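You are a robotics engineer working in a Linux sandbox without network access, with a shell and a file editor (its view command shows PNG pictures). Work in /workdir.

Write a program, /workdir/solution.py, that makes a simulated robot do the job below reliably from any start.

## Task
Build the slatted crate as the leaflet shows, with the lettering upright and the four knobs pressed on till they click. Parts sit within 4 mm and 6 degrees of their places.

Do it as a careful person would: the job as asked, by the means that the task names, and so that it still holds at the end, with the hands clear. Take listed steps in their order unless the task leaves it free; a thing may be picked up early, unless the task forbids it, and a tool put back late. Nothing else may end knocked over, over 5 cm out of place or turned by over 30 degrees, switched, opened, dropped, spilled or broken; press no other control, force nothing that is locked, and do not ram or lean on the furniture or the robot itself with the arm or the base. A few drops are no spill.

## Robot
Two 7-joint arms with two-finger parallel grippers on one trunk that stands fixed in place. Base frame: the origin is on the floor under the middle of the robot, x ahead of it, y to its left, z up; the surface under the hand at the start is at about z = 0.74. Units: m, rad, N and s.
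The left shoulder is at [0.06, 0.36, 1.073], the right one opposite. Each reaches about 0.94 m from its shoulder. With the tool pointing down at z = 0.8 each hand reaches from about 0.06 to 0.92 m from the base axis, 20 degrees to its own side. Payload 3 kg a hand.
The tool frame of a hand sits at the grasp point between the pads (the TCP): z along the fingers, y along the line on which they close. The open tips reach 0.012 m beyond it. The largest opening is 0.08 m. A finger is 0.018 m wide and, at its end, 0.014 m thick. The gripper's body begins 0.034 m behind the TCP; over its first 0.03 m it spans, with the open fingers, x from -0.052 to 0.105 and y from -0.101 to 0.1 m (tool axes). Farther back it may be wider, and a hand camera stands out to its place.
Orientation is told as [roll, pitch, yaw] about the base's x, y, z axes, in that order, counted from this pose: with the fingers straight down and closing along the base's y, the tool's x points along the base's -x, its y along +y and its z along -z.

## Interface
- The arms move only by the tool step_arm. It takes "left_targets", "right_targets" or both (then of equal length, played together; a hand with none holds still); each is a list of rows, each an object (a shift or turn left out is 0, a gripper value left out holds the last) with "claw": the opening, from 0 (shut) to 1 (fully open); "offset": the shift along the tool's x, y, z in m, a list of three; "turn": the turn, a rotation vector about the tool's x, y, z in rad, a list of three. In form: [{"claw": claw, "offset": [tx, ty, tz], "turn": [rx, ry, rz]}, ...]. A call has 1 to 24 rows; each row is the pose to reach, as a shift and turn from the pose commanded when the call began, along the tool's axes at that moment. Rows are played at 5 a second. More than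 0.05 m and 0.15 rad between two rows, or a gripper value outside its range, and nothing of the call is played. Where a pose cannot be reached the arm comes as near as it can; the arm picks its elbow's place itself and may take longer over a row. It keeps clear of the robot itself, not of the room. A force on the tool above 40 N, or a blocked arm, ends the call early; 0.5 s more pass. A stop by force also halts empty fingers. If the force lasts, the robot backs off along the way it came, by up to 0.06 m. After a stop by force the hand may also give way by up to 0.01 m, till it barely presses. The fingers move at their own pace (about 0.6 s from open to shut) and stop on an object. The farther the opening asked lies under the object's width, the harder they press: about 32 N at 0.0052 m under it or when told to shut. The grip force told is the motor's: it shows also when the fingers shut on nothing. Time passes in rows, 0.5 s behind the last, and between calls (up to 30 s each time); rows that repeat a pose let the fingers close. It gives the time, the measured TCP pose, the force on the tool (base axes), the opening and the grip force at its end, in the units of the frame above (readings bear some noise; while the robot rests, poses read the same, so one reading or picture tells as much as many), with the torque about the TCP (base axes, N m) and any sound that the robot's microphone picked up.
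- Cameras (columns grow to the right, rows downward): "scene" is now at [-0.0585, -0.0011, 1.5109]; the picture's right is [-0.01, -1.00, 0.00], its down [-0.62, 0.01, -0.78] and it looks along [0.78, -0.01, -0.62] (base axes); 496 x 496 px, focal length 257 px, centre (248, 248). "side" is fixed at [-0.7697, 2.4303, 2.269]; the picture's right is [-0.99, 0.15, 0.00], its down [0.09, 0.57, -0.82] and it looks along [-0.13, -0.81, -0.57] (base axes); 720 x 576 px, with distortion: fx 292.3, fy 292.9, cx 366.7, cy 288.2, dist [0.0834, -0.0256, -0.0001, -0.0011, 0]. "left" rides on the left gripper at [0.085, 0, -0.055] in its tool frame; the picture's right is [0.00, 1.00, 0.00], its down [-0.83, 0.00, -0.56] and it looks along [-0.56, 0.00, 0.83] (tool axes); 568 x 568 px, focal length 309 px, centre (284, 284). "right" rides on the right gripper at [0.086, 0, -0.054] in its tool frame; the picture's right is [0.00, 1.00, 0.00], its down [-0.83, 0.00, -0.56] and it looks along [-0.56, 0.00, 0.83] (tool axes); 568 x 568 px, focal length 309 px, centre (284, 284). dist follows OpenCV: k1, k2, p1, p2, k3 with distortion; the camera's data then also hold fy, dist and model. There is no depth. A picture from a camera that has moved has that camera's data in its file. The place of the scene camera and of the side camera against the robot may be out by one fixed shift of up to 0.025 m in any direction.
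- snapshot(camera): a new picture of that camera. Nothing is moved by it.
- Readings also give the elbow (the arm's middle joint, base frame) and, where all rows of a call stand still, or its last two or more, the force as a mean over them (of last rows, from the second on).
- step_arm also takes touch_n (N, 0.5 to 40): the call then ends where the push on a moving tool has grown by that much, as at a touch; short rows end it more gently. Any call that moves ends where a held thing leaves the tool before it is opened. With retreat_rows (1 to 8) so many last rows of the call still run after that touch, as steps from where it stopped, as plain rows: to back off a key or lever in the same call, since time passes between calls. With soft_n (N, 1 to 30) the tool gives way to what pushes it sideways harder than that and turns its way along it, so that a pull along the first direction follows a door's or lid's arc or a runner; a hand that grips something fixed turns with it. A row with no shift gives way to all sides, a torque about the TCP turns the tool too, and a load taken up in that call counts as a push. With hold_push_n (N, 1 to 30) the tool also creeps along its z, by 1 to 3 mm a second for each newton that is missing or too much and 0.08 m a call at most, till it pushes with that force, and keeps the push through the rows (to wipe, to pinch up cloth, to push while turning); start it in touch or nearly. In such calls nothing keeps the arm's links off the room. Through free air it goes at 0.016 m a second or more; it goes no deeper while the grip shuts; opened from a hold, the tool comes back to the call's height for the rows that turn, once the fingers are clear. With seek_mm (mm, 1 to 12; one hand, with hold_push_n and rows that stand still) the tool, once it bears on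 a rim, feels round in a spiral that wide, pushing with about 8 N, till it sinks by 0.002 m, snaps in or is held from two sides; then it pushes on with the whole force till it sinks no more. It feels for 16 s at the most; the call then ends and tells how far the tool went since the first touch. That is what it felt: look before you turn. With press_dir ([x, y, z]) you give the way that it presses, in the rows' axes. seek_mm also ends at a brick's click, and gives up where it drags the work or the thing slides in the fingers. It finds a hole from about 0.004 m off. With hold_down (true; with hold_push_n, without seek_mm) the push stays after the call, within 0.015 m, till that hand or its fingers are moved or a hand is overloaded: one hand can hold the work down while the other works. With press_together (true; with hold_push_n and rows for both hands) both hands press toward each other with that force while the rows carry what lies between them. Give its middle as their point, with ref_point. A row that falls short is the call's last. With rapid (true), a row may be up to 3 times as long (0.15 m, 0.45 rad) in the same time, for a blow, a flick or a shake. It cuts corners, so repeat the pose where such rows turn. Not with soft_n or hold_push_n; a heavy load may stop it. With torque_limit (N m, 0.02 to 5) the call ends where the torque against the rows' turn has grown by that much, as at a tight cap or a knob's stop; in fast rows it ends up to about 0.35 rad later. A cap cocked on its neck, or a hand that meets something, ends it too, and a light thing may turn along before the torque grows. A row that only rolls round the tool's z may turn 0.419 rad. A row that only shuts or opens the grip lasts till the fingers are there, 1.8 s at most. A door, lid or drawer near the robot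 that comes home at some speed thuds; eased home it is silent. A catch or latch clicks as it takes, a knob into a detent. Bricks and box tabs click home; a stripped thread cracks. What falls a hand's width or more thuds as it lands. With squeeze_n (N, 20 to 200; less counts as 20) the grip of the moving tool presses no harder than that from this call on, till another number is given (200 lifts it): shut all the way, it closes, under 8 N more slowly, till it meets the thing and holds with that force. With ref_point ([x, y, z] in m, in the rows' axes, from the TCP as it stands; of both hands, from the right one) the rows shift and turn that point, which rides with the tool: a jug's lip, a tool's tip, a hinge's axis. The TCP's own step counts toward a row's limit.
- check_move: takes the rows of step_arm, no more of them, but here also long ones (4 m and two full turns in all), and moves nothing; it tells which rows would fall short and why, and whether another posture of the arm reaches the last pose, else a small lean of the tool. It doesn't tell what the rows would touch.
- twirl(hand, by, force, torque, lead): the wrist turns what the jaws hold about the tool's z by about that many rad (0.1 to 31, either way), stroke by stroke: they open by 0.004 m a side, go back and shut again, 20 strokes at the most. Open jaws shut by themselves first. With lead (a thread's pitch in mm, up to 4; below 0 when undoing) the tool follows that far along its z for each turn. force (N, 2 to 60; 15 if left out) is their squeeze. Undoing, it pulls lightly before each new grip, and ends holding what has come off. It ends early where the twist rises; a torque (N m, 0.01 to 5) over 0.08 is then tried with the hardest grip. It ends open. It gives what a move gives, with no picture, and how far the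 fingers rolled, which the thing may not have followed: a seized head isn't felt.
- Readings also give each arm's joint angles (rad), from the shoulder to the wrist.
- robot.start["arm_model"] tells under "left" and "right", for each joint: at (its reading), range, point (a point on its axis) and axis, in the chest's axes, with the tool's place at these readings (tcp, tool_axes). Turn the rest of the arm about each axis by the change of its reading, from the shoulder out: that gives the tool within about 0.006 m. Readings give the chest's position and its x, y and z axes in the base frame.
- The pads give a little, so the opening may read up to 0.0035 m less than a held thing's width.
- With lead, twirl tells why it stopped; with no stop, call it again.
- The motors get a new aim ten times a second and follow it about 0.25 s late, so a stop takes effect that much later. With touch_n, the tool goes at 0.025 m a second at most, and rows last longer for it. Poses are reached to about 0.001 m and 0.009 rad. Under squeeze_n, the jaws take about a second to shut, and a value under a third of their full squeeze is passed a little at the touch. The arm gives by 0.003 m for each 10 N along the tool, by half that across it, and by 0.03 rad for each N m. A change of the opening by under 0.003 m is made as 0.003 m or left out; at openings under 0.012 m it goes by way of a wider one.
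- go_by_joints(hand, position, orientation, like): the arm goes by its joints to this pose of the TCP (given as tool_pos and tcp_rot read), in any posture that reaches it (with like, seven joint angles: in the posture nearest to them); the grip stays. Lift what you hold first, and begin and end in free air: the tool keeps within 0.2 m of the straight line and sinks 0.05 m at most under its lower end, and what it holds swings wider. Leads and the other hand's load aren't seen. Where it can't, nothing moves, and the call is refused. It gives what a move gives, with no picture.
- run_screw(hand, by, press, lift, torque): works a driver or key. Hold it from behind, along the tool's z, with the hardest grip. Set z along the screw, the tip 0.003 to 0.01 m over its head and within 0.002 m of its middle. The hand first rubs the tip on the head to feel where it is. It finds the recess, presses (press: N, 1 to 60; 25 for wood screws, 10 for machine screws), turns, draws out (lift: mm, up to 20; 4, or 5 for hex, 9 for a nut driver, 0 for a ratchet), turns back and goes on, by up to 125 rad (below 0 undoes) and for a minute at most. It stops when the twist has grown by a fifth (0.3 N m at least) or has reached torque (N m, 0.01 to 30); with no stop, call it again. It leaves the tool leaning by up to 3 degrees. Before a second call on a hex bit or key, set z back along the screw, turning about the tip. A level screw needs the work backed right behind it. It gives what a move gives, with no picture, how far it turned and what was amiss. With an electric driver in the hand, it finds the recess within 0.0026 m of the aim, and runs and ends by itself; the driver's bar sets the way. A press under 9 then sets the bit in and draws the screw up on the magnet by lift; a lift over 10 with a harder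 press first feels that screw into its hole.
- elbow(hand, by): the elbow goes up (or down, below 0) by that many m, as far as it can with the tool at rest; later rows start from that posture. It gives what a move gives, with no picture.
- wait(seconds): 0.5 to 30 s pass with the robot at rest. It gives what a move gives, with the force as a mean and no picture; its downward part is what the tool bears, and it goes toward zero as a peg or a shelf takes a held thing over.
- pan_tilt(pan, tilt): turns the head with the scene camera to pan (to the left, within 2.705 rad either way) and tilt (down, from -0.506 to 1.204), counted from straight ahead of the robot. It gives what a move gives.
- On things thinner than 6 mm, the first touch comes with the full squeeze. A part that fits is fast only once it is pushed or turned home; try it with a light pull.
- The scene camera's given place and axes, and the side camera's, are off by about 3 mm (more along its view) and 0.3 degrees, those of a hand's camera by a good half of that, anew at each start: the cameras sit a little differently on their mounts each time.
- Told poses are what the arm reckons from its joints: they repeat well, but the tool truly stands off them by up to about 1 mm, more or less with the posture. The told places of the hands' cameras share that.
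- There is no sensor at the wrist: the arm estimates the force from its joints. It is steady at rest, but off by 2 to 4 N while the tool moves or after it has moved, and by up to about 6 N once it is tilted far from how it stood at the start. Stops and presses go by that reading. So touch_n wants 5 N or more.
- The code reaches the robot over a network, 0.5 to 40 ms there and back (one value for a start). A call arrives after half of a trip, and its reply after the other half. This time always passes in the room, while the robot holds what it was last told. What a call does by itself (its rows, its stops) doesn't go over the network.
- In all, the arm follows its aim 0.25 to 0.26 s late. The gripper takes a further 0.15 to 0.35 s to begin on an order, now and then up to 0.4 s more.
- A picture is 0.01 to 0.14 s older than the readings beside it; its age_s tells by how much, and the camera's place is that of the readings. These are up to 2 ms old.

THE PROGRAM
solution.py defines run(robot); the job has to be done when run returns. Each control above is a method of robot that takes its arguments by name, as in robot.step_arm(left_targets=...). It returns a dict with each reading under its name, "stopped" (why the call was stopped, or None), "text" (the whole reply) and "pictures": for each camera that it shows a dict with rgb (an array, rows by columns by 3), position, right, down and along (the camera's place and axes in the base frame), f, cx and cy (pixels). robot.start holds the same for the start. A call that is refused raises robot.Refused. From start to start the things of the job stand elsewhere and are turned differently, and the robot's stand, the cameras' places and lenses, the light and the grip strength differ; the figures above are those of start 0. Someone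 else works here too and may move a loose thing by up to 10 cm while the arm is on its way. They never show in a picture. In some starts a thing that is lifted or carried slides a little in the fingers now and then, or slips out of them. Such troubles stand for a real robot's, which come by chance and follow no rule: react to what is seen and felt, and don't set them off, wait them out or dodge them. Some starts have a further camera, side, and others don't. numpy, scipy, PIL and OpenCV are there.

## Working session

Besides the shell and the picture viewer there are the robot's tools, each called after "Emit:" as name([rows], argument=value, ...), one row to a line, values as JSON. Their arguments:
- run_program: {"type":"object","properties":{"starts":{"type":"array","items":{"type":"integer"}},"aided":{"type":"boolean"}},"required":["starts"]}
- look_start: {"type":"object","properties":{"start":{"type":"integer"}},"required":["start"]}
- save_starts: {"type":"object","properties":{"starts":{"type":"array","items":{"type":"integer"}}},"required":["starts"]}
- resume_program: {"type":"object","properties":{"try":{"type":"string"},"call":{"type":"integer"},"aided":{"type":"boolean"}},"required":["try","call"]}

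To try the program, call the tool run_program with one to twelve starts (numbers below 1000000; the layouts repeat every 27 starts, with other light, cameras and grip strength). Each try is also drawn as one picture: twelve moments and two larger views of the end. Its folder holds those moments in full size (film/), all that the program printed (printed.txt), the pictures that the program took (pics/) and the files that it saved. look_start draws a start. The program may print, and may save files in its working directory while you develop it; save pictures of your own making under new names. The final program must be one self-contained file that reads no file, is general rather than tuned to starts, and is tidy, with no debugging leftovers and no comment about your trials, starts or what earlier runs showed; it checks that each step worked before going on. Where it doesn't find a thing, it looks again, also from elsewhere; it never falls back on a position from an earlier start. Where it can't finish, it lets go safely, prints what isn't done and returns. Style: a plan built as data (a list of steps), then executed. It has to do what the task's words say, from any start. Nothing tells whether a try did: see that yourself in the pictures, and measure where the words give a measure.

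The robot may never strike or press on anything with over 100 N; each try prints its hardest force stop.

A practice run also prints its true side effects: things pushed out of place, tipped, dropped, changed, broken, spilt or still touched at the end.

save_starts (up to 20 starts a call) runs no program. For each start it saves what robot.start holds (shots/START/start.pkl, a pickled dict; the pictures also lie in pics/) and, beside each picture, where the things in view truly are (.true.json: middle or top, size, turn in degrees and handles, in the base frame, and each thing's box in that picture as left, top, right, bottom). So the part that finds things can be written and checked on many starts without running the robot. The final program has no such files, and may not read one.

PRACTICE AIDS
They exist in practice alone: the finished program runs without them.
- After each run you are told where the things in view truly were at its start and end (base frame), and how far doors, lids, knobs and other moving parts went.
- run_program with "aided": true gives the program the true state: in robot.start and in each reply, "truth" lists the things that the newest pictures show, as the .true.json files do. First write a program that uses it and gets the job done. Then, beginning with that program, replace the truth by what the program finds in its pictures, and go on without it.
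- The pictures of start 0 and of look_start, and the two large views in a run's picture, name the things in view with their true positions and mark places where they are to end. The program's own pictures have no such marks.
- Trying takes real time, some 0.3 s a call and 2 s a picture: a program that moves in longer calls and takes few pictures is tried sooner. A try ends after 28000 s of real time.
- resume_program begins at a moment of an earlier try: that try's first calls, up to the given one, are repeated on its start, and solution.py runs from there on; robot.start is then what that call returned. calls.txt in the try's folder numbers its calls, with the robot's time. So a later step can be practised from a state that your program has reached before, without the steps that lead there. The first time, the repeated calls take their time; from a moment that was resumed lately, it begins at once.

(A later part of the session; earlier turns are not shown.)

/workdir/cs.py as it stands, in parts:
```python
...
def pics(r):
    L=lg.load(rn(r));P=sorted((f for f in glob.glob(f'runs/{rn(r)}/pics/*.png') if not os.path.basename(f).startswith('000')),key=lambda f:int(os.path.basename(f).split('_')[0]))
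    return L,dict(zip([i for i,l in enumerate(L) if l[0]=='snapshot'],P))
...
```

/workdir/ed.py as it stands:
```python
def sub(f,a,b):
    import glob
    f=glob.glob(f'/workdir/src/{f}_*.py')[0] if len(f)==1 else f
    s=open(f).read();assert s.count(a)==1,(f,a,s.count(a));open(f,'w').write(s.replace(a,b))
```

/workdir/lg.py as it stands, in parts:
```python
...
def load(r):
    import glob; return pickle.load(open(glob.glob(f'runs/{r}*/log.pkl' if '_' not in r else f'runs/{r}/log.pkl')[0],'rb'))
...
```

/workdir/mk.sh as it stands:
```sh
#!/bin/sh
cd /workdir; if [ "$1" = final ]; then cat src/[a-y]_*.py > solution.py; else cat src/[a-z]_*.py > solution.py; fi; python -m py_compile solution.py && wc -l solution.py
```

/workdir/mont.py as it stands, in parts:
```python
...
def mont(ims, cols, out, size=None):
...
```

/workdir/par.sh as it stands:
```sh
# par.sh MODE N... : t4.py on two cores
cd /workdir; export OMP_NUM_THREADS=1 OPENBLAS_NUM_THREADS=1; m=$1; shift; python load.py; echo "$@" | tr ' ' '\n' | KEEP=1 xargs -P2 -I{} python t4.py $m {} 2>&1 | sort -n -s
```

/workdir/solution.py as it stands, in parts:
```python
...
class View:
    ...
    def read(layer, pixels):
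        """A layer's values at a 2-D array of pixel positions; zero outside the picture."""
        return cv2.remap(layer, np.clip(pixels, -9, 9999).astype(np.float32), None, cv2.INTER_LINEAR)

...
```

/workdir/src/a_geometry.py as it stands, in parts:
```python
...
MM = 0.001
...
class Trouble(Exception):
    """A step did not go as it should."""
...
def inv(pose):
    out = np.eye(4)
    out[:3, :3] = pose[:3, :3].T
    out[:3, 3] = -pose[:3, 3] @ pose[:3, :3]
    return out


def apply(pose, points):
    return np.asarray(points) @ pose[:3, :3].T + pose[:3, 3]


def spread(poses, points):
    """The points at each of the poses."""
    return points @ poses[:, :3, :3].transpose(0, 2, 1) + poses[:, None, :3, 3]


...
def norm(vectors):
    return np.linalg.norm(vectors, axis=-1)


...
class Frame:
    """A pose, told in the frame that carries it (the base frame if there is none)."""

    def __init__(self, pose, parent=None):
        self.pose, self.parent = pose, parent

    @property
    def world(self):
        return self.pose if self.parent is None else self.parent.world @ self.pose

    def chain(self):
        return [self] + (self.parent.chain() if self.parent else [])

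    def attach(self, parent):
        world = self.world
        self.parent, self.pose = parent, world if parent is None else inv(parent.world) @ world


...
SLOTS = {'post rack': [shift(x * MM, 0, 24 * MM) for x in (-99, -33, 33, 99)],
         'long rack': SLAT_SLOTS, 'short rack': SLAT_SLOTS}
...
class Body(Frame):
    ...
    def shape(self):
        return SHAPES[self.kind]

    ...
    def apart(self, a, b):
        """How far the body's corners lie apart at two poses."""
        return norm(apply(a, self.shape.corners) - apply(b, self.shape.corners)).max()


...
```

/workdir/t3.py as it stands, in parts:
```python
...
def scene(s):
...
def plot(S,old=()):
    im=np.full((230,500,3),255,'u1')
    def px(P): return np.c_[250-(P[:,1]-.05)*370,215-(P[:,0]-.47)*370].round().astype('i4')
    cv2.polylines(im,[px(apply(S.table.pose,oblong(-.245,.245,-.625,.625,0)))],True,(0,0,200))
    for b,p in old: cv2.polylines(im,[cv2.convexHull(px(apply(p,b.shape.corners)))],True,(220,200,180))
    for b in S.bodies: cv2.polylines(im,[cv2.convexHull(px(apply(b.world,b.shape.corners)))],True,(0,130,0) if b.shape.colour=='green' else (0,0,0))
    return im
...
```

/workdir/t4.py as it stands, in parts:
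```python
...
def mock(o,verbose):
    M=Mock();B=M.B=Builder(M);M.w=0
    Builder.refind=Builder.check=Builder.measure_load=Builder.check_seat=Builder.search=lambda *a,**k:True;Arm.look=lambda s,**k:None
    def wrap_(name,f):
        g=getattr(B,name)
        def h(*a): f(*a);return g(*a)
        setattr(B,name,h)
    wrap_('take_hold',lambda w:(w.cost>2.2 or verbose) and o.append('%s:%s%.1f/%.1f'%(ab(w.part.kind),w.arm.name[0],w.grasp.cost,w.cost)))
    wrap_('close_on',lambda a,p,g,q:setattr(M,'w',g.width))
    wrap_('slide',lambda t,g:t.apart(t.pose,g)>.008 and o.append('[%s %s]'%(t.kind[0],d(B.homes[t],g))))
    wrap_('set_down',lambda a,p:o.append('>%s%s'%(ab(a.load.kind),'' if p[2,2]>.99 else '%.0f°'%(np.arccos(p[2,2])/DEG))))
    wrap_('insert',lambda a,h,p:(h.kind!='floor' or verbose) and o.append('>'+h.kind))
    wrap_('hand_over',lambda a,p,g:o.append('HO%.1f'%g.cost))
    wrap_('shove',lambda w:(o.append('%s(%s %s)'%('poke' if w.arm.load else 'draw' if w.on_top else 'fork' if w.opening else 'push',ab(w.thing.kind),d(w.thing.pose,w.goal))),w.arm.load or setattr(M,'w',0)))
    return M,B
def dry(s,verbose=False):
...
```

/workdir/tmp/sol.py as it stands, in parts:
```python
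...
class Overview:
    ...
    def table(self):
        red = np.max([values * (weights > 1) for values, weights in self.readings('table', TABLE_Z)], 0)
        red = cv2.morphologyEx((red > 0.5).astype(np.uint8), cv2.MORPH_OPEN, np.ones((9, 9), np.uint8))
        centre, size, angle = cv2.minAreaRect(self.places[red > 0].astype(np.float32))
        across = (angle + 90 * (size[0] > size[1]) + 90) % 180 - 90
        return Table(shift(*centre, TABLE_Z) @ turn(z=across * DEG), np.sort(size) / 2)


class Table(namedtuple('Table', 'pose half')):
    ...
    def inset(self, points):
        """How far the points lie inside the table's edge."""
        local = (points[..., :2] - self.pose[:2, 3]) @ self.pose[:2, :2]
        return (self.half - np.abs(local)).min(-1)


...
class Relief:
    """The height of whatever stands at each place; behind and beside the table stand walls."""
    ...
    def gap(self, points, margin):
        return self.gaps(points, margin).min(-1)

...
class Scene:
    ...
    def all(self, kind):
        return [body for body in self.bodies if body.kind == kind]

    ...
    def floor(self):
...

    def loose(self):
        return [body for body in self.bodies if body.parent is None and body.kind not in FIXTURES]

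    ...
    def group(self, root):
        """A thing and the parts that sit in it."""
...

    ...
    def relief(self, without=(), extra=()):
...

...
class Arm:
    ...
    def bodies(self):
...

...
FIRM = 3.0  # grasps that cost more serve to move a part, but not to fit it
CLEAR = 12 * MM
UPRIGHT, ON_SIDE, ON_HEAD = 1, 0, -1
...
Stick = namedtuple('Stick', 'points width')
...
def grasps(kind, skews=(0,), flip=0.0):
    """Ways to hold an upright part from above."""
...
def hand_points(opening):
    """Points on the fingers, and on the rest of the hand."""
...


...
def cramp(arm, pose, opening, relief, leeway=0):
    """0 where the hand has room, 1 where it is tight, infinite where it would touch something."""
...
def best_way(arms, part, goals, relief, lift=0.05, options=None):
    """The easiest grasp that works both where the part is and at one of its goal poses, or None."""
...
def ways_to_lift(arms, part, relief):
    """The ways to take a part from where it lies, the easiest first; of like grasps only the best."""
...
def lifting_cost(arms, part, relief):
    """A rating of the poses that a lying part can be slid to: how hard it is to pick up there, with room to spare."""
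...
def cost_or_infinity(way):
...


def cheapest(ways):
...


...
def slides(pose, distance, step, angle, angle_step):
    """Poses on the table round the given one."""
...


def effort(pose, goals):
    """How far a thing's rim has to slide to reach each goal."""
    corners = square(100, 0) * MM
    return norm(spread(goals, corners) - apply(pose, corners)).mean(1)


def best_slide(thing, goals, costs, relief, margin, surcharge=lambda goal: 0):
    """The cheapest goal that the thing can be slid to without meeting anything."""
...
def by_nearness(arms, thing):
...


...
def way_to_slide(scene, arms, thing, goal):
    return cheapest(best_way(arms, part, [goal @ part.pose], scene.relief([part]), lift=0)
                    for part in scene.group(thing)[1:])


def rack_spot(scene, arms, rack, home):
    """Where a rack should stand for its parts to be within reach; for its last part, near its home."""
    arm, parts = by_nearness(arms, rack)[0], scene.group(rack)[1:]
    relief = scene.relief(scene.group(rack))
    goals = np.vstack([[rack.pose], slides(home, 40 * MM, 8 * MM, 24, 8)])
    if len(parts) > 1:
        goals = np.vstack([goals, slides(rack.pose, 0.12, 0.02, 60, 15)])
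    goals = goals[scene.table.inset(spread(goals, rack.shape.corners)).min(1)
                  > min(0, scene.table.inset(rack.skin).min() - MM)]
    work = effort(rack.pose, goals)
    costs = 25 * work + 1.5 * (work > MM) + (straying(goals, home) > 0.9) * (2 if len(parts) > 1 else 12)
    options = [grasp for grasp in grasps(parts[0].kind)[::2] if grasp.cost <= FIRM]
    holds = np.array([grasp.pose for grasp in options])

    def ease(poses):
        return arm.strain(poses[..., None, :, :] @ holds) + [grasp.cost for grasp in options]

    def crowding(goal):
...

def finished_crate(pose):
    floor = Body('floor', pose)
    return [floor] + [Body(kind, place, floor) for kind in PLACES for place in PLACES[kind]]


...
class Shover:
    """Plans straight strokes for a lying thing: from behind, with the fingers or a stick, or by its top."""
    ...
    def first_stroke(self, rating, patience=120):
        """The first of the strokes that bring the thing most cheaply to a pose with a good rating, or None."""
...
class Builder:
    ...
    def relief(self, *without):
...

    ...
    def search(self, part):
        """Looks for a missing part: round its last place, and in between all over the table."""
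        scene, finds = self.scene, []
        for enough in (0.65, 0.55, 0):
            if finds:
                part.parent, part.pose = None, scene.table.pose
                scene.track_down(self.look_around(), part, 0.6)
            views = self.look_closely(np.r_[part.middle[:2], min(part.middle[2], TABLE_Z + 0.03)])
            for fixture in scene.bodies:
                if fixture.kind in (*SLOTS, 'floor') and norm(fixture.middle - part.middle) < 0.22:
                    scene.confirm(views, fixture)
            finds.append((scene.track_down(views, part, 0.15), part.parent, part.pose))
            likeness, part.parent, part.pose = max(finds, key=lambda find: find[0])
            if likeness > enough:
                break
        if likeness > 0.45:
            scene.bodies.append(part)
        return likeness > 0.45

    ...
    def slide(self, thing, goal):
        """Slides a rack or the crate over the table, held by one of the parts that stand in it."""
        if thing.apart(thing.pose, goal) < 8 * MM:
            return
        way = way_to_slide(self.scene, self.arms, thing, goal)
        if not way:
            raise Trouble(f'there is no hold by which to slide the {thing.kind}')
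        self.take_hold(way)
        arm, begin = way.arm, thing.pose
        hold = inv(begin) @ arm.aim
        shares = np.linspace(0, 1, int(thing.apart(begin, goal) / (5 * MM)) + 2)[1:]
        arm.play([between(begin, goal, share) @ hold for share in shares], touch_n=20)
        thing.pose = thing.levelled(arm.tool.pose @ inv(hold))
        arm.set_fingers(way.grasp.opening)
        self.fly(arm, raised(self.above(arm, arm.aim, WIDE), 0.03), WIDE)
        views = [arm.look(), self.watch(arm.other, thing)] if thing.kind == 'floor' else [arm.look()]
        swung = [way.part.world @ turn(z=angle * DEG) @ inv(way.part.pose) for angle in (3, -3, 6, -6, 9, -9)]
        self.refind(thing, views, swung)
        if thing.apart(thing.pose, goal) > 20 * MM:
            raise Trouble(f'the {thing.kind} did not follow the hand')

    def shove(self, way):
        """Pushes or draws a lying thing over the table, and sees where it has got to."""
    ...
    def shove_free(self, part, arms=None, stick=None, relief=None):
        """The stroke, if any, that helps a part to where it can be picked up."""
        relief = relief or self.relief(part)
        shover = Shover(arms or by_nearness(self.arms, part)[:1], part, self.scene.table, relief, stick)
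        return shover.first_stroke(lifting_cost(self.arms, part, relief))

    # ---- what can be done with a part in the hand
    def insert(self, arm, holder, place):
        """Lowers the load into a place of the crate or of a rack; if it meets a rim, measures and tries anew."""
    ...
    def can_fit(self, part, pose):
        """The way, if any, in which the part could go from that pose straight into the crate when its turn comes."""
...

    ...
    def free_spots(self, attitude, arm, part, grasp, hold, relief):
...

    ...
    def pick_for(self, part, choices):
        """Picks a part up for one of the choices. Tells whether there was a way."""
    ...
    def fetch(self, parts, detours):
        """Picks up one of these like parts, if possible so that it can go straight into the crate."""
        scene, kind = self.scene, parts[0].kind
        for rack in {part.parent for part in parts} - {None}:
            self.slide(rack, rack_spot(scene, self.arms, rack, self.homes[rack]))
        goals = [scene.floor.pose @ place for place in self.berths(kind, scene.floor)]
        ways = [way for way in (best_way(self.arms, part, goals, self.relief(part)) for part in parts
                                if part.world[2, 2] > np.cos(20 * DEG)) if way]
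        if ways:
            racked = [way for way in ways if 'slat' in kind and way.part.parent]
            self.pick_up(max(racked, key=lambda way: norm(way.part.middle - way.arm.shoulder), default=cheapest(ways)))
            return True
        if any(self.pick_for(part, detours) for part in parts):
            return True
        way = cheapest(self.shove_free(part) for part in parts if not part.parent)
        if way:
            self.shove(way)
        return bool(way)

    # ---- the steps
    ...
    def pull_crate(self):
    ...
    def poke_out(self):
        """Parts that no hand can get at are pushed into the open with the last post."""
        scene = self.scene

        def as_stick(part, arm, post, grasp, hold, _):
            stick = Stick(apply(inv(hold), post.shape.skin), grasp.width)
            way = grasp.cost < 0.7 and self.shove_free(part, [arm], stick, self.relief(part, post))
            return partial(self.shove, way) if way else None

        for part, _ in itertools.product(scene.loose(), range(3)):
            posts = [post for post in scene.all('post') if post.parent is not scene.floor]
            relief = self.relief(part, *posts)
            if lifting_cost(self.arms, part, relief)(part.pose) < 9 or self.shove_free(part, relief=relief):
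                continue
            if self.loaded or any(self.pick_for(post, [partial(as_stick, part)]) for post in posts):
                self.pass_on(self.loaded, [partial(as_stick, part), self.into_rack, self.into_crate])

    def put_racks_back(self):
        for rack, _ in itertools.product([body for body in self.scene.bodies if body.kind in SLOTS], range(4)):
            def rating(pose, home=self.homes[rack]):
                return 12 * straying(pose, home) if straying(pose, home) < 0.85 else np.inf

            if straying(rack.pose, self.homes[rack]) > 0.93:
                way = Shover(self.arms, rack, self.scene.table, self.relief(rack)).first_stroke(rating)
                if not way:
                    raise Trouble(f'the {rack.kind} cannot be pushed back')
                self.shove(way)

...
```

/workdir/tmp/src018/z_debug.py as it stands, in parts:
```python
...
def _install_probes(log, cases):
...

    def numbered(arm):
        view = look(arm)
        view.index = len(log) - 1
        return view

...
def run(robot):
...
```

```bash
cd /workdir && sed -i 's/Builder.check_seat=Builder.search=lambda \*a,\*\*k:True;/Builder.check_seat=lambda *a,**k:True;Builder.search=lambda *a:False;/' t4.py && cat > tmp/k.py <<'E'
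import sys;sys.path.insert(0,'/workdir')
from t4 import *
B=dry(20);S=B.scene;k=S.loose()[0];print(k.middle)
for wo in ([],S.group(S.floor),S.all('post rack')):
    rel=B.relief(k,*wo);print(len(list(ways_to_lift(B.arms,k,rel))),lifting_cost(B.arms,k,rel)(k.pose))
rel=B.relief(k)
for w in ways_to_lift(B.arms,k,rel): print(w.arm.name[0],'%.1f %.1f w%d'%(w.cost,w.grasp.cost,w.grasp.width*1e3),'%.2f'%w.grasp.held[2,2],len(B.free_spots(UPRIGHT,w.arm,k,w.grasp,w.grasp.held,rel)),end=' | ')
S2=pickle.load(open('tmp/found34.pkl','rb'))[0];print(S2.bodies[-1].middle)
mont([plot(scene(20)),plot(S),plot(S2)],3,'tmp/a.png')
E
python tmp/k.py
```

```text
20 >k [p -24,0,0°] [f -80,-40,8°] poke(k -28,16,0°) poke(k -54,15,0°) [s -24,0,0°] b:r1.7/2.8 FAIL fit knob 4: no knob is within reach | 276 t19
[ 0.8 -0.2  0.8]
0 inf
3 0.6318643871653492
3 0.5625
[ 0.6 -0.2  0.7]
```

View /workdir/tmp/a.png

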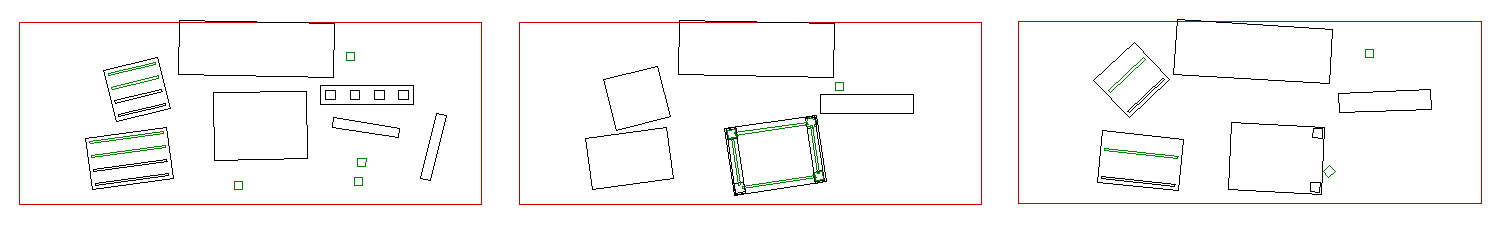

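```bash
cd /workdir && python - <<'E'
from ed import sub
sub('e','''def finished_crate(pose):''','''def room_giving(scene, arms, thing, part):
    """A rating of the poses of a rack or of the crate by the room left to pick up the part; None if it is no help."""
    group = scene.group(thing)
    ways = list(itertools.islice(ways_to_lift(arms, part, scene.relief([part, *group])), 12))
    hands = [apply(part.world @ way.grasp.pose, np.vstack(hand_points(way.grasp.opening))[::3]) for way in ways]
    own = Relief(group, None)

    def rating(pose):
        return next((way.cost for way, hand in zip(ways, hands)
                     if own.gap(apply(thing.pose @ inv(pose), hand), CLEAR) > 0), np.inf)

    return rating if ways else None


def finished_crate(pose):''')
sub('f','''        if any(self.pick_for(part, detours) for part in parts):
            return True
        way = cheapest(self.shove_free(part) for part in parts if not part.parent)
        if way:
            self.shove(way)
        return bool(way)
''','''        if (scene.floor.apart(scene.floor.pose, self.spot) > 20 * MM
                and any(part.world[2, 2] > 0.99 and self.can_fit(part, part.world) for part in parts)):
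            self.pull_crate()
            return True
        if any(self.pick_for(part, detours) for part in parts):
            return True
        way = cheapest(self.shove_free(part) for part in parts if not part.parent)
        if way:
            self.shove(way)
        return bool(way) or any(self.make_way(thing, part) for part in parts if not part.parent
                                for thing in (*scene.racks, scene.floor))

    def make_way(self, thing, part):
        """Moves a rack or the crate away from a part that it hems in. Tells whether there was a way."""
        scene, group = self.scene, self.scene.group(thing)
        rating = room_giving(scene, self.arms, thing, part)
        if rating and len(group) == 1:
            way = Shover(self.arms, thing, scene.table, self.relief(thing)).first_stroke(rating, patience=10)
            if way:
                self.shove(way)
            return bool(way)
        if rating:
            goals = slides_on_table(thing, slides(thing.pose, 0.13, 0.01, 0, 1), scene.table)
            costs = 100 * effort(thing.pose, goals) + [rating(goal) for goal in goals]
            goal = best_slide(thing, goals, costs, self.relief(*group), 6 * MM,
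                              lambda pose: cost_or_infinity(way_to_slide(scene, self.arms, thing, pose)))
            return self.slide(thing, goal)
        return False
''')
sub('f','''        """Slides a rack or the crate over the table, held by one of the parts that stand in it."""
        if thing.apart(thing.pose, goal) < 8 * MM:
            return
''','''        """Slides a rack or the crate, held by one of the parts that stand in it. Tells whether there was need to."""
        if thing.apart(thing.pose, goal) < 8 * MM:
            return False
''')
sub('f','''            raise Trouble(f'the {thing.kind} did not follow the hand')
''','''            raise Trouble(f'the {thing.kind} did not follow the hand')
        return True
''')
sub('e','''    goals = goals[scene.table.inset(spread(goals, rack.shape.corners)).min(1)
                  > min(0, scene.table.inset(rack.skin).min() - MM)]
''','''    goals = slides_on_table(rack, goals, scene.table)
''')
sub('e','''def effort(pose, goals):''','''def slides_on_table(thing, goals, table):
    """The goals at which the thing juts out over the table's edge no more than it does now."""
    return goals[table.inset(spread(goals, thing.shape.corners)).min(1) > min(0, table.inset(thing.skin).min() - MM)]


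def effort(pose, goals):''')
sub('e','''    return cheapest(best_way(arms, part, [goal @ part.pose], scene.relief([part]), lift=0)
                    for part in scene.group(thing)[1:])
''','''    """The easiest grasp of a part that sits in the thing, for sliding the thing to the goal; or None."""
    group, ways = scene.group(thing), []
    around = scene.relief(group)
    for part in group[1:]:
        own = Relief([body for body in group if body is not part], None)
        options = [grasp for grasp in grasps(part.kind) if grasp.cost <= FIRM and part.kind != 'knob'
                   and cramp(arms[0], part.world @ grasp.pose, grasp.opening, own) < np.inf]
        ways += [best_way(arms, part, [goal @ part.pose], around, 0, options)] if options else []
    return cheapest(ways)
''')
sub('c','''    def loose(self):''','''    @property
    def racks(self):
        return [body for body in self.bodies if body.kind in SLOTS]

    def loose(self):''')
sub('f','''itertools.product([body for body in self.scene.bodies if body.kind in SLOTS], range(4))''','''itertools.product(self.scene.racks, range(4))''')
sub('f','''            for fixture in scene.bodies:
                if fixture.kind in (*SLOTS, 'floor') and norm(fixture.middle - part.middle) < 0.22:
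''','''            for fixture in (*scene.racks, scene.floor):
                if norm(fixture.middle - part.middle) < 0.22:
''')
sub('f','''        shover = Shover(arms or by_nearness(self.arms, part)[:1], part, self.scene.table, relief, stick)
        return shover.first_stroke(lifting_cost(self.arms, part, relief))
''','''        shover = Shover(arms or by_nearness(self.arms, part)[:1], part, self.scene.table, relief, stick)
        return shover.first_stroke(lifting_cost(self.arms, part, relief))
''')
sub('f','''        scene = self.scene

        def as_stick(part, arm, post, grasp, hold, _):
            stick = Stick(apply(inv(hold), post.shape.skin), grasp.width)
            way = grasp.cost < 0.7 and self.shove_free(part, [arm], stick, self.relief(part, post))
''','''        scene, crate = self.scene, finished_crate(self.scene.floor.pose)

        def as_stick(part, arm, post, grasp, hold, _):
            stick = Stick(apply(inv(hold), post.shape.skin), grasp.width)
            way = grasp.cost < 0.7 and self.shove_free(part, [arm], stick, scene.relief([part, post], crate))
''')
sub('f','''            relief = self.relief(part, *posts)
''','''            relief = scene.relief([part, *posts], crate)
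''')
sub('f','''itertools.product(scene.loose(), range(3))''','''itertools.product(scene.loose(), range(6))''')
E
sh par.sh d 34;  sh par.sh l 20 13 18 22 2 9 15 24| cut -c1-220
```

```text
34 k L0.90 [-0.  0.  1.] None [f 40,30,0°] p:l0.0/0.0 k:r0.2/0.2 >floor OK t2
2 b:l7.3/8.1 >b >k >k [f -80,-150,7°] [s -60,60,-30°] [s -32,24,-24°] - | 289 t18
9 >k >k [p 32,-8,8°] [f -70,-30,15°] [s -16,24,-16°] - | 276 t23
13 >b [p -24,-32,16°] [f -70,-20,23°] poke(k 4,-15,0°) poke(k 0,-48,0°) [s -40,0,24°] k:r3.9/6.7 >k | 313 t14
15 >k [f -30,-90,-60°] poke(k -23,-23,0°) [s -40,0,24°] sgs:l1.2/3.2 b:r4.8/4.8 >b | 288 t23
18 [p -60,80,-45°] [f -60,-50,-8°] poke(k -35,-33,0°) [s -40,0,24°] sgs:l1.2/2.6 fork(b -56,3,-12°) FAIL put the racks back: the post rack cannot be pushed back | 276 t21
20 >k [p -24,0,0°] [f -80,-40,8°] poke(k 21,-12,0°) poke(k 14,-54,0°) [s -24,0,0°] b:r1.7/2.8 k:r3.9/7.0 >k | 308 t21
22 b:r2.5/2.5 >b >k >k >k [f -50,-130,82°] [s -60,-40,60°] [s -40,0,24°] sgs:l1.3/2.4 sgs:l0.7/2.6 | 310 t14
24 [p -16,8,-8°] [f -30,-50,8°] poke(k 16,0,0°) [s -8,24,-8°] sgs:l1.2/2.9 draw(b -39,7,0°) draw(b -24,4,0°) fork(b -79,13,0°) | 301 t40
```

```bash
cd /workdir && python - <<'E'
from ed import sub
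sub('f','''            relief = scene.relief([part, *posts], crate)
''','''            relief = self.relief(part, *posts)
''')
E
sh par.sh l 20 18 | cut -c1-220; sh mk.sh
```

```text
18 [p -60,80,-45°] [f -60,-50,-8°] [p -32,24,-24°] [s -40,0,24°] sgs:l1.2/2.6 fork(b -47,-7,0°) | 277 t21
20 >k [p -24,0,0°] [f -80,-40,8°] poke(k 21,-12,0°) poke(k 14,-54,0°) [s -24,0,0°] b:r1.7/2.8 k:r3.9/7.0 >k | 308 t24
2350 solution.py
```

Emit:
run_program(starts=[94,101,81,82,83,84])

```text
start 94: the program ran to its end; ended at 7 s after 2 calls; force stops 0; side effects: none; picture: runs/019_start94/film.png
truly, at the start (base frame, m): slatted crate floor middle [0.715, 0.019, 0.752], turned -92.0 degrees; corner post middle [0.79, -0.215, 0.81], turned -87.0 degrees; corner post middle [0.794, -0.281, 0.81], turned -87.0 degrees; corner post middle [0.797, -0.347, 0.81], turned -87.0 degrees; corner post middle [0.801, -0.413, 0.81], turned -87.0 degrees; long plain slat middle [0.581, 0.353, 0.766], turned -96.0 degrees; long plain slat middle [0.619, 0.35, 0.766], turned -96.0 degrees; long green slat middle [0.657, 0.346, 0.766], turned -96.0 degrees; long green slat middle [0.695, 0.342, 0.766], turned -96.0 degrees; short plain slat middle [0.815, 0.364, 0.766], turned -74.0 degrees; short plain slat middle [0.852, 0.375, 0.766], turned -74.0 degrees; short green slat middle [0.888, 0.386, 0.766], turned -74.0 degrees; short green slat middle [0.925, 0.397, 0.766], turned -74.0 degrees; carrying bar middle [0.536, 0.009, 0.746], turned -84.0 degrees; carrying bar middle [0.681, -0.239, 0.746], turned -109.0 degrees; post knob middle [0.581, -0.312, 0.75], turned -64.0 degrees
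truly, at the end (base frame, m): slatted crate floor middle [0.715, 0.019, 0.752], turned -92.0 degrees; corner post middle [0.79, -0.215, 0.81], turned -87.0 degrees; corner post middle [0.794, -0.281, 0.81], turned -87.0 degrees; corner post middle [0.797, -0.347, 0.81], turned -87.0 degrees; corner post middle [0.801, -0.413, 0.81], turned -87.0 degrees; long plain slat middle [0.581, 0.353, 0.766], turned -96.0 degrees; long plain slat middle [0.619, 0.35, 0.766], turned -96.0 degrees; long green slat middle [0.657, 0.346, 0.766], turned -96.0 degrees; long green slat middle [0.695, 0.342, 0.766], turned -96.0 degrees; short plain slat middle [0.815, 0.364, 0.766], turned -74.0 degrees; short plain slat middle [0.852, 0.375, 0.766], turned -74.0 degrees; short green slat middle [0.888, 0.386, 0.766], turned -74.0 degrees; short green slat middle [0.925, 0.397, 0.766], turned -74.0 degrees; carrying bar middle [0.536, 0.009, 0.746], turned -84.0 degrees; carrying bar middle [0.681, -0.239, 0.746], turned -109.0 degrees; post knob middle [0.581, -0.312, 0.75], turned -64.0 degrees
~~~~~~~^^^^^^^^^^^^^^^
  File "solution.py", line 2253, in carry_out
    step.action(builder, *step.arguments)
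    ~~~~~~~~~~~^^^^^^^^^^^^^^^^^^^^^^^^^^
  File "solution.py", line 2115, in survey
    views = self.look_around()
  File "solution.py", line 1742, in look_around
    return [view for arm in self.arms for view in self.look_from(arm, lookouts(arm))]
                                                  ~~~~~~~~~~~~~~^^^^^^^^^^^^^^^^^^^^
  File "solution.py", line 1734, in look_from
    views.append(arm.look(past=arm.load_at(arm.tool.pose)))
                 ~~~~~~~~^^^^^^^^^^^^^^^^^^^^^^^^^^^^^^^^^
TypeError: _install_probes.<locals>.numbered() got an unexpected keyword argument 'past'

start 101: the program ran to its end; ended at 6 s after 2 calls; force stops 0; side effects: none; picture: runs/019_start101/film.png
truly, at the start (base frame, m): slatted crate floor middle [0.713, 0.023, 0.752], turned -89.0 degrees; corner post middle [0.796, -0.166, 0.81], turned -90.0 degrees; corner post middle [0.796, -0.232, 0.81], turned -90.0 degrees; corner post middle [0.796, -0.298, 0.81], turned -90.0 degrees; corner post middle [0.796, -0.364, 0.81], turned -90.0 degrees; long plain slat middle [0.568, 0.37, 0.766], turned -83.0 degrees; long plain slat middle [0.606, 0.375, 0.766], turned -83.0 degrees; long green slat middle [0.643, 0.38, 0.766], turned -83.0 degrees; long green slat middle [0.681, 0.385, 0.766], turned -83.0 degrees; short plain slat middle [0.756, 0.343, 0.766], turned -76.0 degrees; short plain slat middle [0.793, 0.353, 0.766], turned -76.0 degrees; short green slat middle [0.829, 0.362, 0.766], turned -76.0 degrees; short green slat middle [0.866, 0.371, 0.766], turned -76.0 degrees; carrying bar middle [0.656, -0.444, 0.746], turned 166.0 degrees; carrying bar middle [0.708, -0.262, 0.746], turned 81.0 degrees; post knob middle [0.615, -0.251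, 0.75], turned 135.0 degrees
truly, at the end (base frame, m): slatted crate floor middle [0.713, 0.023, 0.752], turned -89.0 degrees; corner post middle [0.796, -0.166, 0.81], turned -90.0 degrees; corner post middle [0.796, -0.232, 0.81], turned -90.0 degrees; corner post middle [0.796, -0.298, 0.81], turned -90.0 degrees; corner post middle [0.796, -0.364, 0.81], turned -90.0 degrees; long plain slat middle [0.568, 0.37, 0.766], turned -83.0 degrees; long plain slat middle [0.606, 0.375, 0.766], turned -83.0 degrees; long green slat middle [0.643, 0.38, 0.766], turned -83.0 degrees; long green slat middle [0.681, 0.385, 0.766], turned -83.0 degrees; short plain slat middle [0.756, 0.343, 0.766], turned -76.0 degrees; short plain slat middle [0.793, 0.353, 0.766], turned -76.0 degrees; short green slat middle [0.829, 0.362, 0.766], turned -76.0 degrees; short green slat middle [0.866, 0.371, 0.766], turned -76.0 degrees; carrying bar middle [0.656, -0.444, 0.746], turned 166.0 degrees; carrying bar middle [0.708, -0.262, 0.746], turned 81.0 degrees; post knob middle [0.615, -0.251, 0.75], turned 135.0 degrees
~~~~~~~^^^^^^^^^^^^^^^
  File "solution.py", line 2253, in carry_out
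    step.action(builder, *step.arguments)
    ~~~~~~~~~~~^^^^^^^^^^^^^^^^^^^^^^^^^^
  File "solution.py", line 2115, in survey
    views = self.look_around()
  File "solution.py", line 1742, in look_around
    return [view for arm in self.arms for view in self.look_from(arm, lookouts(arm))]
                                                  ~~~~~~~~~~~~~~^^^^^^^^^^^^^^^^^^^^
  File "solution.py", line 1734, in look_from
    views.append(arm.look(past=arm.load_at(arm.tool.pose)))
                 ~~~~~~~~^^^^^^^^^^^^^^^^^^^^^^^^^^^^^^^^^
TypeError: _install_probes.<locals>.numbered() got an unexpected keyword argument 'past'

start 81: the program ran to its end; ended at 6 s after 2 calls; force stops 0; side effects: none; picture: runs/019_start81/film.png
truly, at the start (base frame, m): slatted crate floor middle [0.729, 0.048, 0.752], turned -92.0 degrees; corner post middle [0.773, -0.152, 0.81], turned -89.0 degrees; corner post middle [0.774, -0.218, 0.81], turned -89.0 degrees; corner post middle [0.775, -0.284, 0.81], turned -89.0 degrees; corner post middle [0.775, -0.35, 0.81], turned -89.0 degrees; long plain slat middle [0.578, 0.348, 0.766], turned -101.0 degrees; long plain slat middle [0.615, 0.341, 0.766], turned -101.0 degrees; long green slat middle [0.653, 0.334, 0.766], turned -101.0 degrees; long green slat middle [0.69, 0.327, 0.766], turned -101.0 degrees; short plain slat middle [0.76, 0.385, 0.766], turned -85.0 degrees; short plain slat middle [0.797, 0.389, 0.766], turned -85.0 degrees; short green slat middle [0.835, 0.392, 0.766], turned -85.0 degrees; short green slat middle [0.873, 0.396, 0.766], turned -85.0 degrees; carrying bar middle [0.594, -0.412, 0.746], turned 42.0 degrees; carrying bar middle [0.661, -0.202, 0.746], turned -92.0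 degrees; post knob middle [0.596, 0.113, 0.75], turned -15.0 degrees
truly, at the end (base frame, m): slatted crate floor middle [0.729, 0.048, 0.752], turned -92.0 degrees; corner post middle [0.773, -0.152, 0.81], turned -89.0 degrees; corner post middle [0.774, -0.218, 0.81], turned -89.0 degrees; corner post middle [0.775, -0.284, 0.81], turned -89.0 degrees; corner post middle [0.775, -0.35, 0.81], turned -89.0 degrees; long plain slat middle [0.578, 0.348, 0.766], turned -101.0 degrees; long plain slat middle [0.615, 0.341, 0.766], turned -101.0 degrees; long green slat middle [0.653, 0.334, 0.766], turned -101.0 degrees; long green slat middle [0.69, 0.327, 0.766], turned -101.0 degrees; short plain slat middle [0.76, 0.385, 0.766], turned -85.0 degrees; short plain slat middle [0.797, 0.389, 0.766], turned -85.0 degrees; short green slat middle [0.835, 0.392, 0.766], turned -85.0 degrees; short green slat middle [0.873, 0.396, 0.766], turned -85.0 degrees; carrying bar middle [0.594, -0.412, 0.746], turned 42.0 degrees; carrying bar middle [0.661, -0.202, 0.746], turned -92.0 degrees; post knob middle [0.596, 0.113, 0.75], turned -15.0 degrees
~~~~~~~^^^^^^^^^^^^^^^
  File "solution.py", line 2253, in carry_out
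    step.action(builder, *step.arguments)
    ~~~~~~~~~~~^^^^^^^^^^^^^^^^^^^^^^^^^^
  File "solution.py", line 2115, in survey
    views = self.look_around()
  File "solution.py", line 1742, in look_around
    return [view for arm in self.arms for view in self.look_from(arm, lookouts(arm))]
                                                  ~~~~~~~~~~~~~~^^^^^^^^^^^^^^^^^^^^
  File "solution.py", line 1734, in look_from
    views.append(arm.look(past=arm.load_at(arm.tool.pose)))
                 ~~~~~~~~^^^^^^^^^^^^^^^^^^^^^^^^^^^^^^^^^
TypeError: _install_probes.<locals>.numbered() got an unexpected keyword argument 'past'

start 82: the program ran to its end; ended at 8 s after 2 calls; force stops 0; side effects: none; picture: runs/019_start82/film.png
truly, at the start (base frame, m): slatted crate floor middle [0.653, 0.123, 0.752], turned 80.0 degrees; corner post middle [0.796, -0.066, 0.81], turned -90.0 degrees; corner post middle [0.796, -0.132, 0.81], turned -90.0 degrees; corner post middle [0.796, -0.198, 0.81], turned -90.0 degrees; corner post middle [0.796, -0.264, 0.81], turned -90.0 degrees; long plain slat middle [0.574, 0.454, 0.766], turned -97.0 degrees; long plain slat middle [0.612, 0.45, 0.766], turned -97.0 degrees; long green slat middle [0.65, 0.445, 0.766], turned -97.0 degrees; long green slat middle [0.688, 0.44, 0.766], turned -97.0 degrees; short plain slat middle [0.789, 0.481, 0.766], turned -104.0 degrees; short plain slat middle [0.825, 0.471, 0.766], turned -104.0 degrees; short green slat middle [0.862, 0.462, 0.766], turned -104.0 degrees; short green slat middle [0.899, 0.452, 0.766], turned -104.0 degrees; carrying bar middle [0.654, -0.324, 0.746], turned 84.0 degrees; carrying bar middle [0.853, -0.371, 0.746], turned 165.0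 degrees; post knob middle [0.733, -0.141, 0.75], turned 79.0 degrees
truly, at the end (base frame, m): slatted crate floor middle [0.653, 0.123, 0.752], turned 80.0 degrees; corner post middle [0.796, -0.066, 0.81], turned -90.0 degrees; corner post middle [0.796, -0.132, 0.81], turned -90.0 degrees; corner post middle [0.796, -0.198, 0.81], turned -90.0 degrees; corner post middle [0.796, -0.264, 0.81], turned -90.0 degrees; long plain slat middle [0.574, 0.454, 0.766], turned -97.0 degrees; long plain slat middle [0.612, 0.45, 0.766], turned -97.0 degrees; long green slat middle [0.65, 0.445, 0.766], turned -97.0 degrees; long green slat middle [0.688, 0.44, 0.766], turned -97.0 degrees; short plain slat middle [0.789, 0.481, 0.766], turned -104.0 degrees; short plain slat middle [0.825, 0.471, 0.766], turned -104.0 degrees; short green slat middle [0.862, 0.462, 0.766], turned -104.0 degrees; short green slat middle [0.899, 0.452, 0.766], turned -104.0 degrees; carrying bar middle [0.654, -0.324, 0.746], turned 84.0 degrees; carrying bar middle [0.853, -0.371, 0.746], turned 165.0 degrees; post knob middle [0.733, -0.141, 0.75], turned 79.0 degrees
~~~~~~~^^^^^^^^^^^^^^^
  File "solution.py", line 2253, in carry_out
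    step.action(builder, *step.arguments)
    ~~~~~~~~~~~^^^^^^^^^^^^^^^^^^^^^^^^^^
  File "solution.py", line 2115, in survey
    views = self.look_around()
  File "solution.py", line 1742, in look_around
    return [view for arm in self.arms for view in self.look_from(arm, lookouts(arm))]
                                                  ~~~~~~~~~~~~~~^^^^^^^^^^^^^^^^^^^^
  File "solution.py", line 1734, in look_from
    views.append(arm.look(past=arm.load_at(arm.tool.pose)))
                 ~~~~~~~~^^^^^^^^^^^^^^^^^^^^^^^^^^^^^^^^^
TypeError: _install_probes.<locals>.numbered() got an unexpected keyword argument 'past'

start 83: the program ran to its end; ended at 6 s after 2 calls; force stops 0; side effects: none; picture: runs/019_start83/film.png
truly, at the start (base frame, m): slatted crate floor middle [0.716, 0.139, 0.752], turned -84.0 degrees; corner post middle [0.796, -0.116, 0.81], turned -90.0 degrees; corner post middle [0.796, -0.182, 0.81], turned -90.0 degrees; corner post middle [0.796, -0.248, 0.81], turned -90.0 degrees; corner post middle [0.796, -0.314, 0.81], turned -90.0 degrees; long plain slat middle [0.586, 0.419, 0.766], turned -85.0 degrees; long plain slat middle [0.623, 0.423, 0.766], turned -85.0 degrees; long green slat middle [0.661, 0.426, 0.766], turned -85.0 degrees; long green slat middle [0.699, 0.429, 0.766], turned -85.0 degrees; short plain slat middle [0.824, 0.449, 0.766], turned -102.0 degrees; short plain slat middle [0.861, 0.44, 0.766], turned -102.0 degrees; short green slat middle [0.898, 0.432, 0.766], turned -102.0 degrees; short green slat middle [0.935, 0.424, 0.766], turned -102.0 degrees; carrying bar middle [0.579, -0.266, 0.746], turned 46.0 degrees; carrying bar middle [0.714, -0.148, 0.746], turned -102.0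 degrees; post knob middle [0.561, 0.05, 0.75], turned -112.0 degrees
truly, at the end (base frame, m): slatted crate floor middle [0.716, 0.139, 0.752], turned -84.0 degrees; corner post middle [0.796, -0.116, 0.81], turned -90.0 degrees; corner post middle [0.796, -0.182, 0.81], turned -90.0 degrees; corner post middle [0.796, -0.248, 0.81], turned -90.0 degrees; corner post middle [0.796, -0.314, 0.81], turned -90.0 degrees; long plain slat middle [0.586, 0.419, 0.766], turned -85.0 degrees; long plain slat middle [0.623, 0.423, 0.766], turned -85.0 degrees; long green slat middle [0.661, 0.426, 0.766], turned -85.0 degrees; long green slat middle [0.699, 0.429, 0.766], turned -85.0 degrees; short plain slat middle [0.824, 0.449, 0.766], turned -102.0 degrees; short plain slat middle [0.861, 0.44, 0.766], turned -102.0 degrees; short green slat middle [0.898, 0.432, 0.766], turned -102.0 degrees; short green slat middle [0.935, 0.424, 0.766], turned -102.0 degrees; carrying bar middle [0.579, -0.266, 0.746], turned 46.0 degrees; carrying bar middle [0.714, -0.148, 0.746], turned -102.0 degrees; post knob middle [0.561, 0.05, 0.75], turned -112.0 degrees
~~~~~~~^^^^^^^^^^^^^^^
  File "solution.py", line 2253, in carry_out
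    step.action(builder, *step.arguments)
    ~~~~~~~~~~~^^^^^^^^^^^^^^^^^^^^^^^^^^
  File "solution.py", line 2115, in survey
    views = self.look_around()
  File "solution.py", line 1742, in look_around
    return [view for arm in self.arms for view in self.look_from(arm, lookouts(arm))]
                                                  ~~~~~~~~~~~~~~^^^^^^^^^^^^^^^^^^^^
  File "solution.py", line 1734, in look_from
    views.append(arm.look(past=arm.load_at(arm.tool.pose)))
                 ~~~~~~~~^^^^^^^^^^^^^^^^^^^^^^^^^^^^^^^^^
TypeError: _install_probes.<locals>.numbered() got an unexpected keyword argument 'past'

start 84: the program ran to its end; ended at 6 s after 2 calls; force stops 0; side effects: none; picture: runs/019_start84/film.png
truly, at the start (base frame, m): slatted crate floor middle [0.673, 0.097, 0.752], turned -178.0 degrees; corner post middle [0.797, -0.11, 0.81], turned -91.0 degrees; corner post middle [0.796, -0.176, 0.81], turned -91.0 degrees; corner post middle [0.795, -0.242, 0.81], turned -91.0 degrees; corner post middle [0.793, -0.308, 0.81], turned -91.0 degrees; long plain slat middle [0.583, 0.426, 0.766], turned -84.0 degrees; long plain slat middle [0.621, 0.429, 0.766], turned -84.0 degrees; long green slat middle [0.659, 0.433, 0.766], turned -84.0 degrees; long green slat middle [0.696, 0.437, 0.766], turned -84.0 degrees; short plain slat middle [0.832, 0.427, 0.766], turned -83.0 degrees; short plain slat middle [0.869, 0.431, 0.766], turned -83.0 degrees; short green slat middle [0.907, 0.436, 0.766], turned -83.0 degrees; short green slat middle [0.945, 0.441, 0.766], turned -83.0 degrees; carrying bar middle [0.653, -0.189, 0.746], turned -101.0 degrees; carrying bar middle [0.719, -0.211, 0.746], turned -92.0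 degrees; post knob middle [0.857, -0.216, 0.75], turned 45.0 degrees
truly, at the end (base frame, m): slatted crate floor middle [0.673, 0.097, 0.752], turned -178.0 degrees; corner post middle [0.797, -0.11, 0.81], turned -91.0 degrees; corner post middle [0.796, -0.176, 0.81], turned -91.0 degrees; corner post middle [0.795, -0.242, 0.81], turned -91.0 degrees; corner post middle [0.793, -0.308, 0.81], turned -91.0 degrees; long plain slat middle [0.583, 0.426, 0.766], turned -84.0 degrees; long plain slat middle [0.621, 0.429, 0.766], turned -84.0 degrees; long green slat middle [0.659, 0.433, 0.766], turned -84.0 degrees; long green slat middle [0.696, 0.437, 0.766], turned -84.0 degrees; short plain slat middle [0.832, 0.427, 0.766], turned -83.0 degrees; short plain slat middle [0.869, 0.431, 0.766], turned -83.0 degrees; short green slat middle [0.907, 0.436, 0.766], turned -83.0 degrees; short green slat middle [0.945, 0.441, 0.766], turned -83.0 degrees; carrying bar middle [0.653, -0.189, 0.746], turned -101.0 degrees; carrying bar middle [0.719, -0.211, 0.746], turned -92.0 degrees; post knob middle [0.612, -0.423, 0.75], turned -85.0 degrees
~~~~~~~^^^^^^^^^^^^^^^
  File "solution.py", line 2253, in carry_out
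    step.action(builder, *step.arguments)
    ~~~~~~~~~~~^^^^^^^^^^^^^^^^^^^^^^^^^^
  File "solution.py", line 2115, in survey
    views = self.look_around()
  File "solution.py", line 1742, in look_around
    return [view for arm in self.arms for view in self.look_from(arm, lookouts(arm))]
                                                  ~~~~~~~~~~~~~~^^^^^^^^^^^^^^^^^^^^
  File "solution.py", line 1734, in look_from
    views.append(arm.look(past=arm.load_at(arm.tool.pose)))
                 ~~~~~~~~^^^^^^^^^^^^^^^^^^^^^^^^^^^^^^^^^
TypeError: _install_probes.<locals>.numbered() got an unexpected keyword argument 'past'
```

```bash
cd /workdir && sed -i 's/def numbered(arm):/def numbered(arm, **kw):/; s/view = look(arm)/view = look(arm, **kw)/; s/\[-700:\]/[-400:]/' src/z_debug.py && cat > smoke.py <<'E'
# ideal robot + recorded pictures: catches plain coding errors early in a run
import sys,os,pickle,types,glob,numpy as np,cv2
sys.path.insert(0,'/workdir');os.chdir('/workdir')
from cs import pics
L,P=pics('018_start73');P={i:os.path.abspath(p) for i,p in P.items()}
m=types.ModuleType('m');exec(open('solution.py').read(),m.__dict__)
class End(BaseException): pass
class R:
    class Refused(Exception): pass
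    start=L[0][2];i=0
    def nxt(s,name):
        s.i+=1
        if s.i>45 or L[s.i][0]!=name: raise End
        return L[s.i][2]
    def step_arm(s,**k): return s.nxt('step_arm')
    def snapshot(s,camera):
        r=s.nxt('snapshot');return {'pictures':{camera:dict(r['pictures'][camera],rgb=cv2.imread(P[s.i])[:,:,::-1])}}
os.makedirs('tmp/smoke',exist_ok=True);os.chdir('tmp/smoke');r=R()
try: m.run(r)
except End: print('smoke ok to call',r.i)
E
sh mk.sh; python smoke.py
```

```text
2350 solution.py
", line 2293, in numbered
  File "<string>", line 1112, in look
  File "<string>", line 1020, in order
  File "<string>", line 2336, in call
  File "/workdir/smoke.py", line 17, in snapshot
    r=s.nxt('snapshot');return {'pictures':{camera:dict(r['pictures'][camera],rgb=cv2.imread(P[s.i])[:,:,::-1])}}
                                                        ~~~~~~~~~~~~~^^^^^^^^
KeyError: 'right'
```

```bash
cd /workdir && sed -i "s/        r=s.nxt('snapshot');return/        r=s.nxt('snapshot')\n        if camera not in r['pictures']: raise End\n        return/" smoke.py; python smoke.py
```

```text
smoke ok to call 42
```

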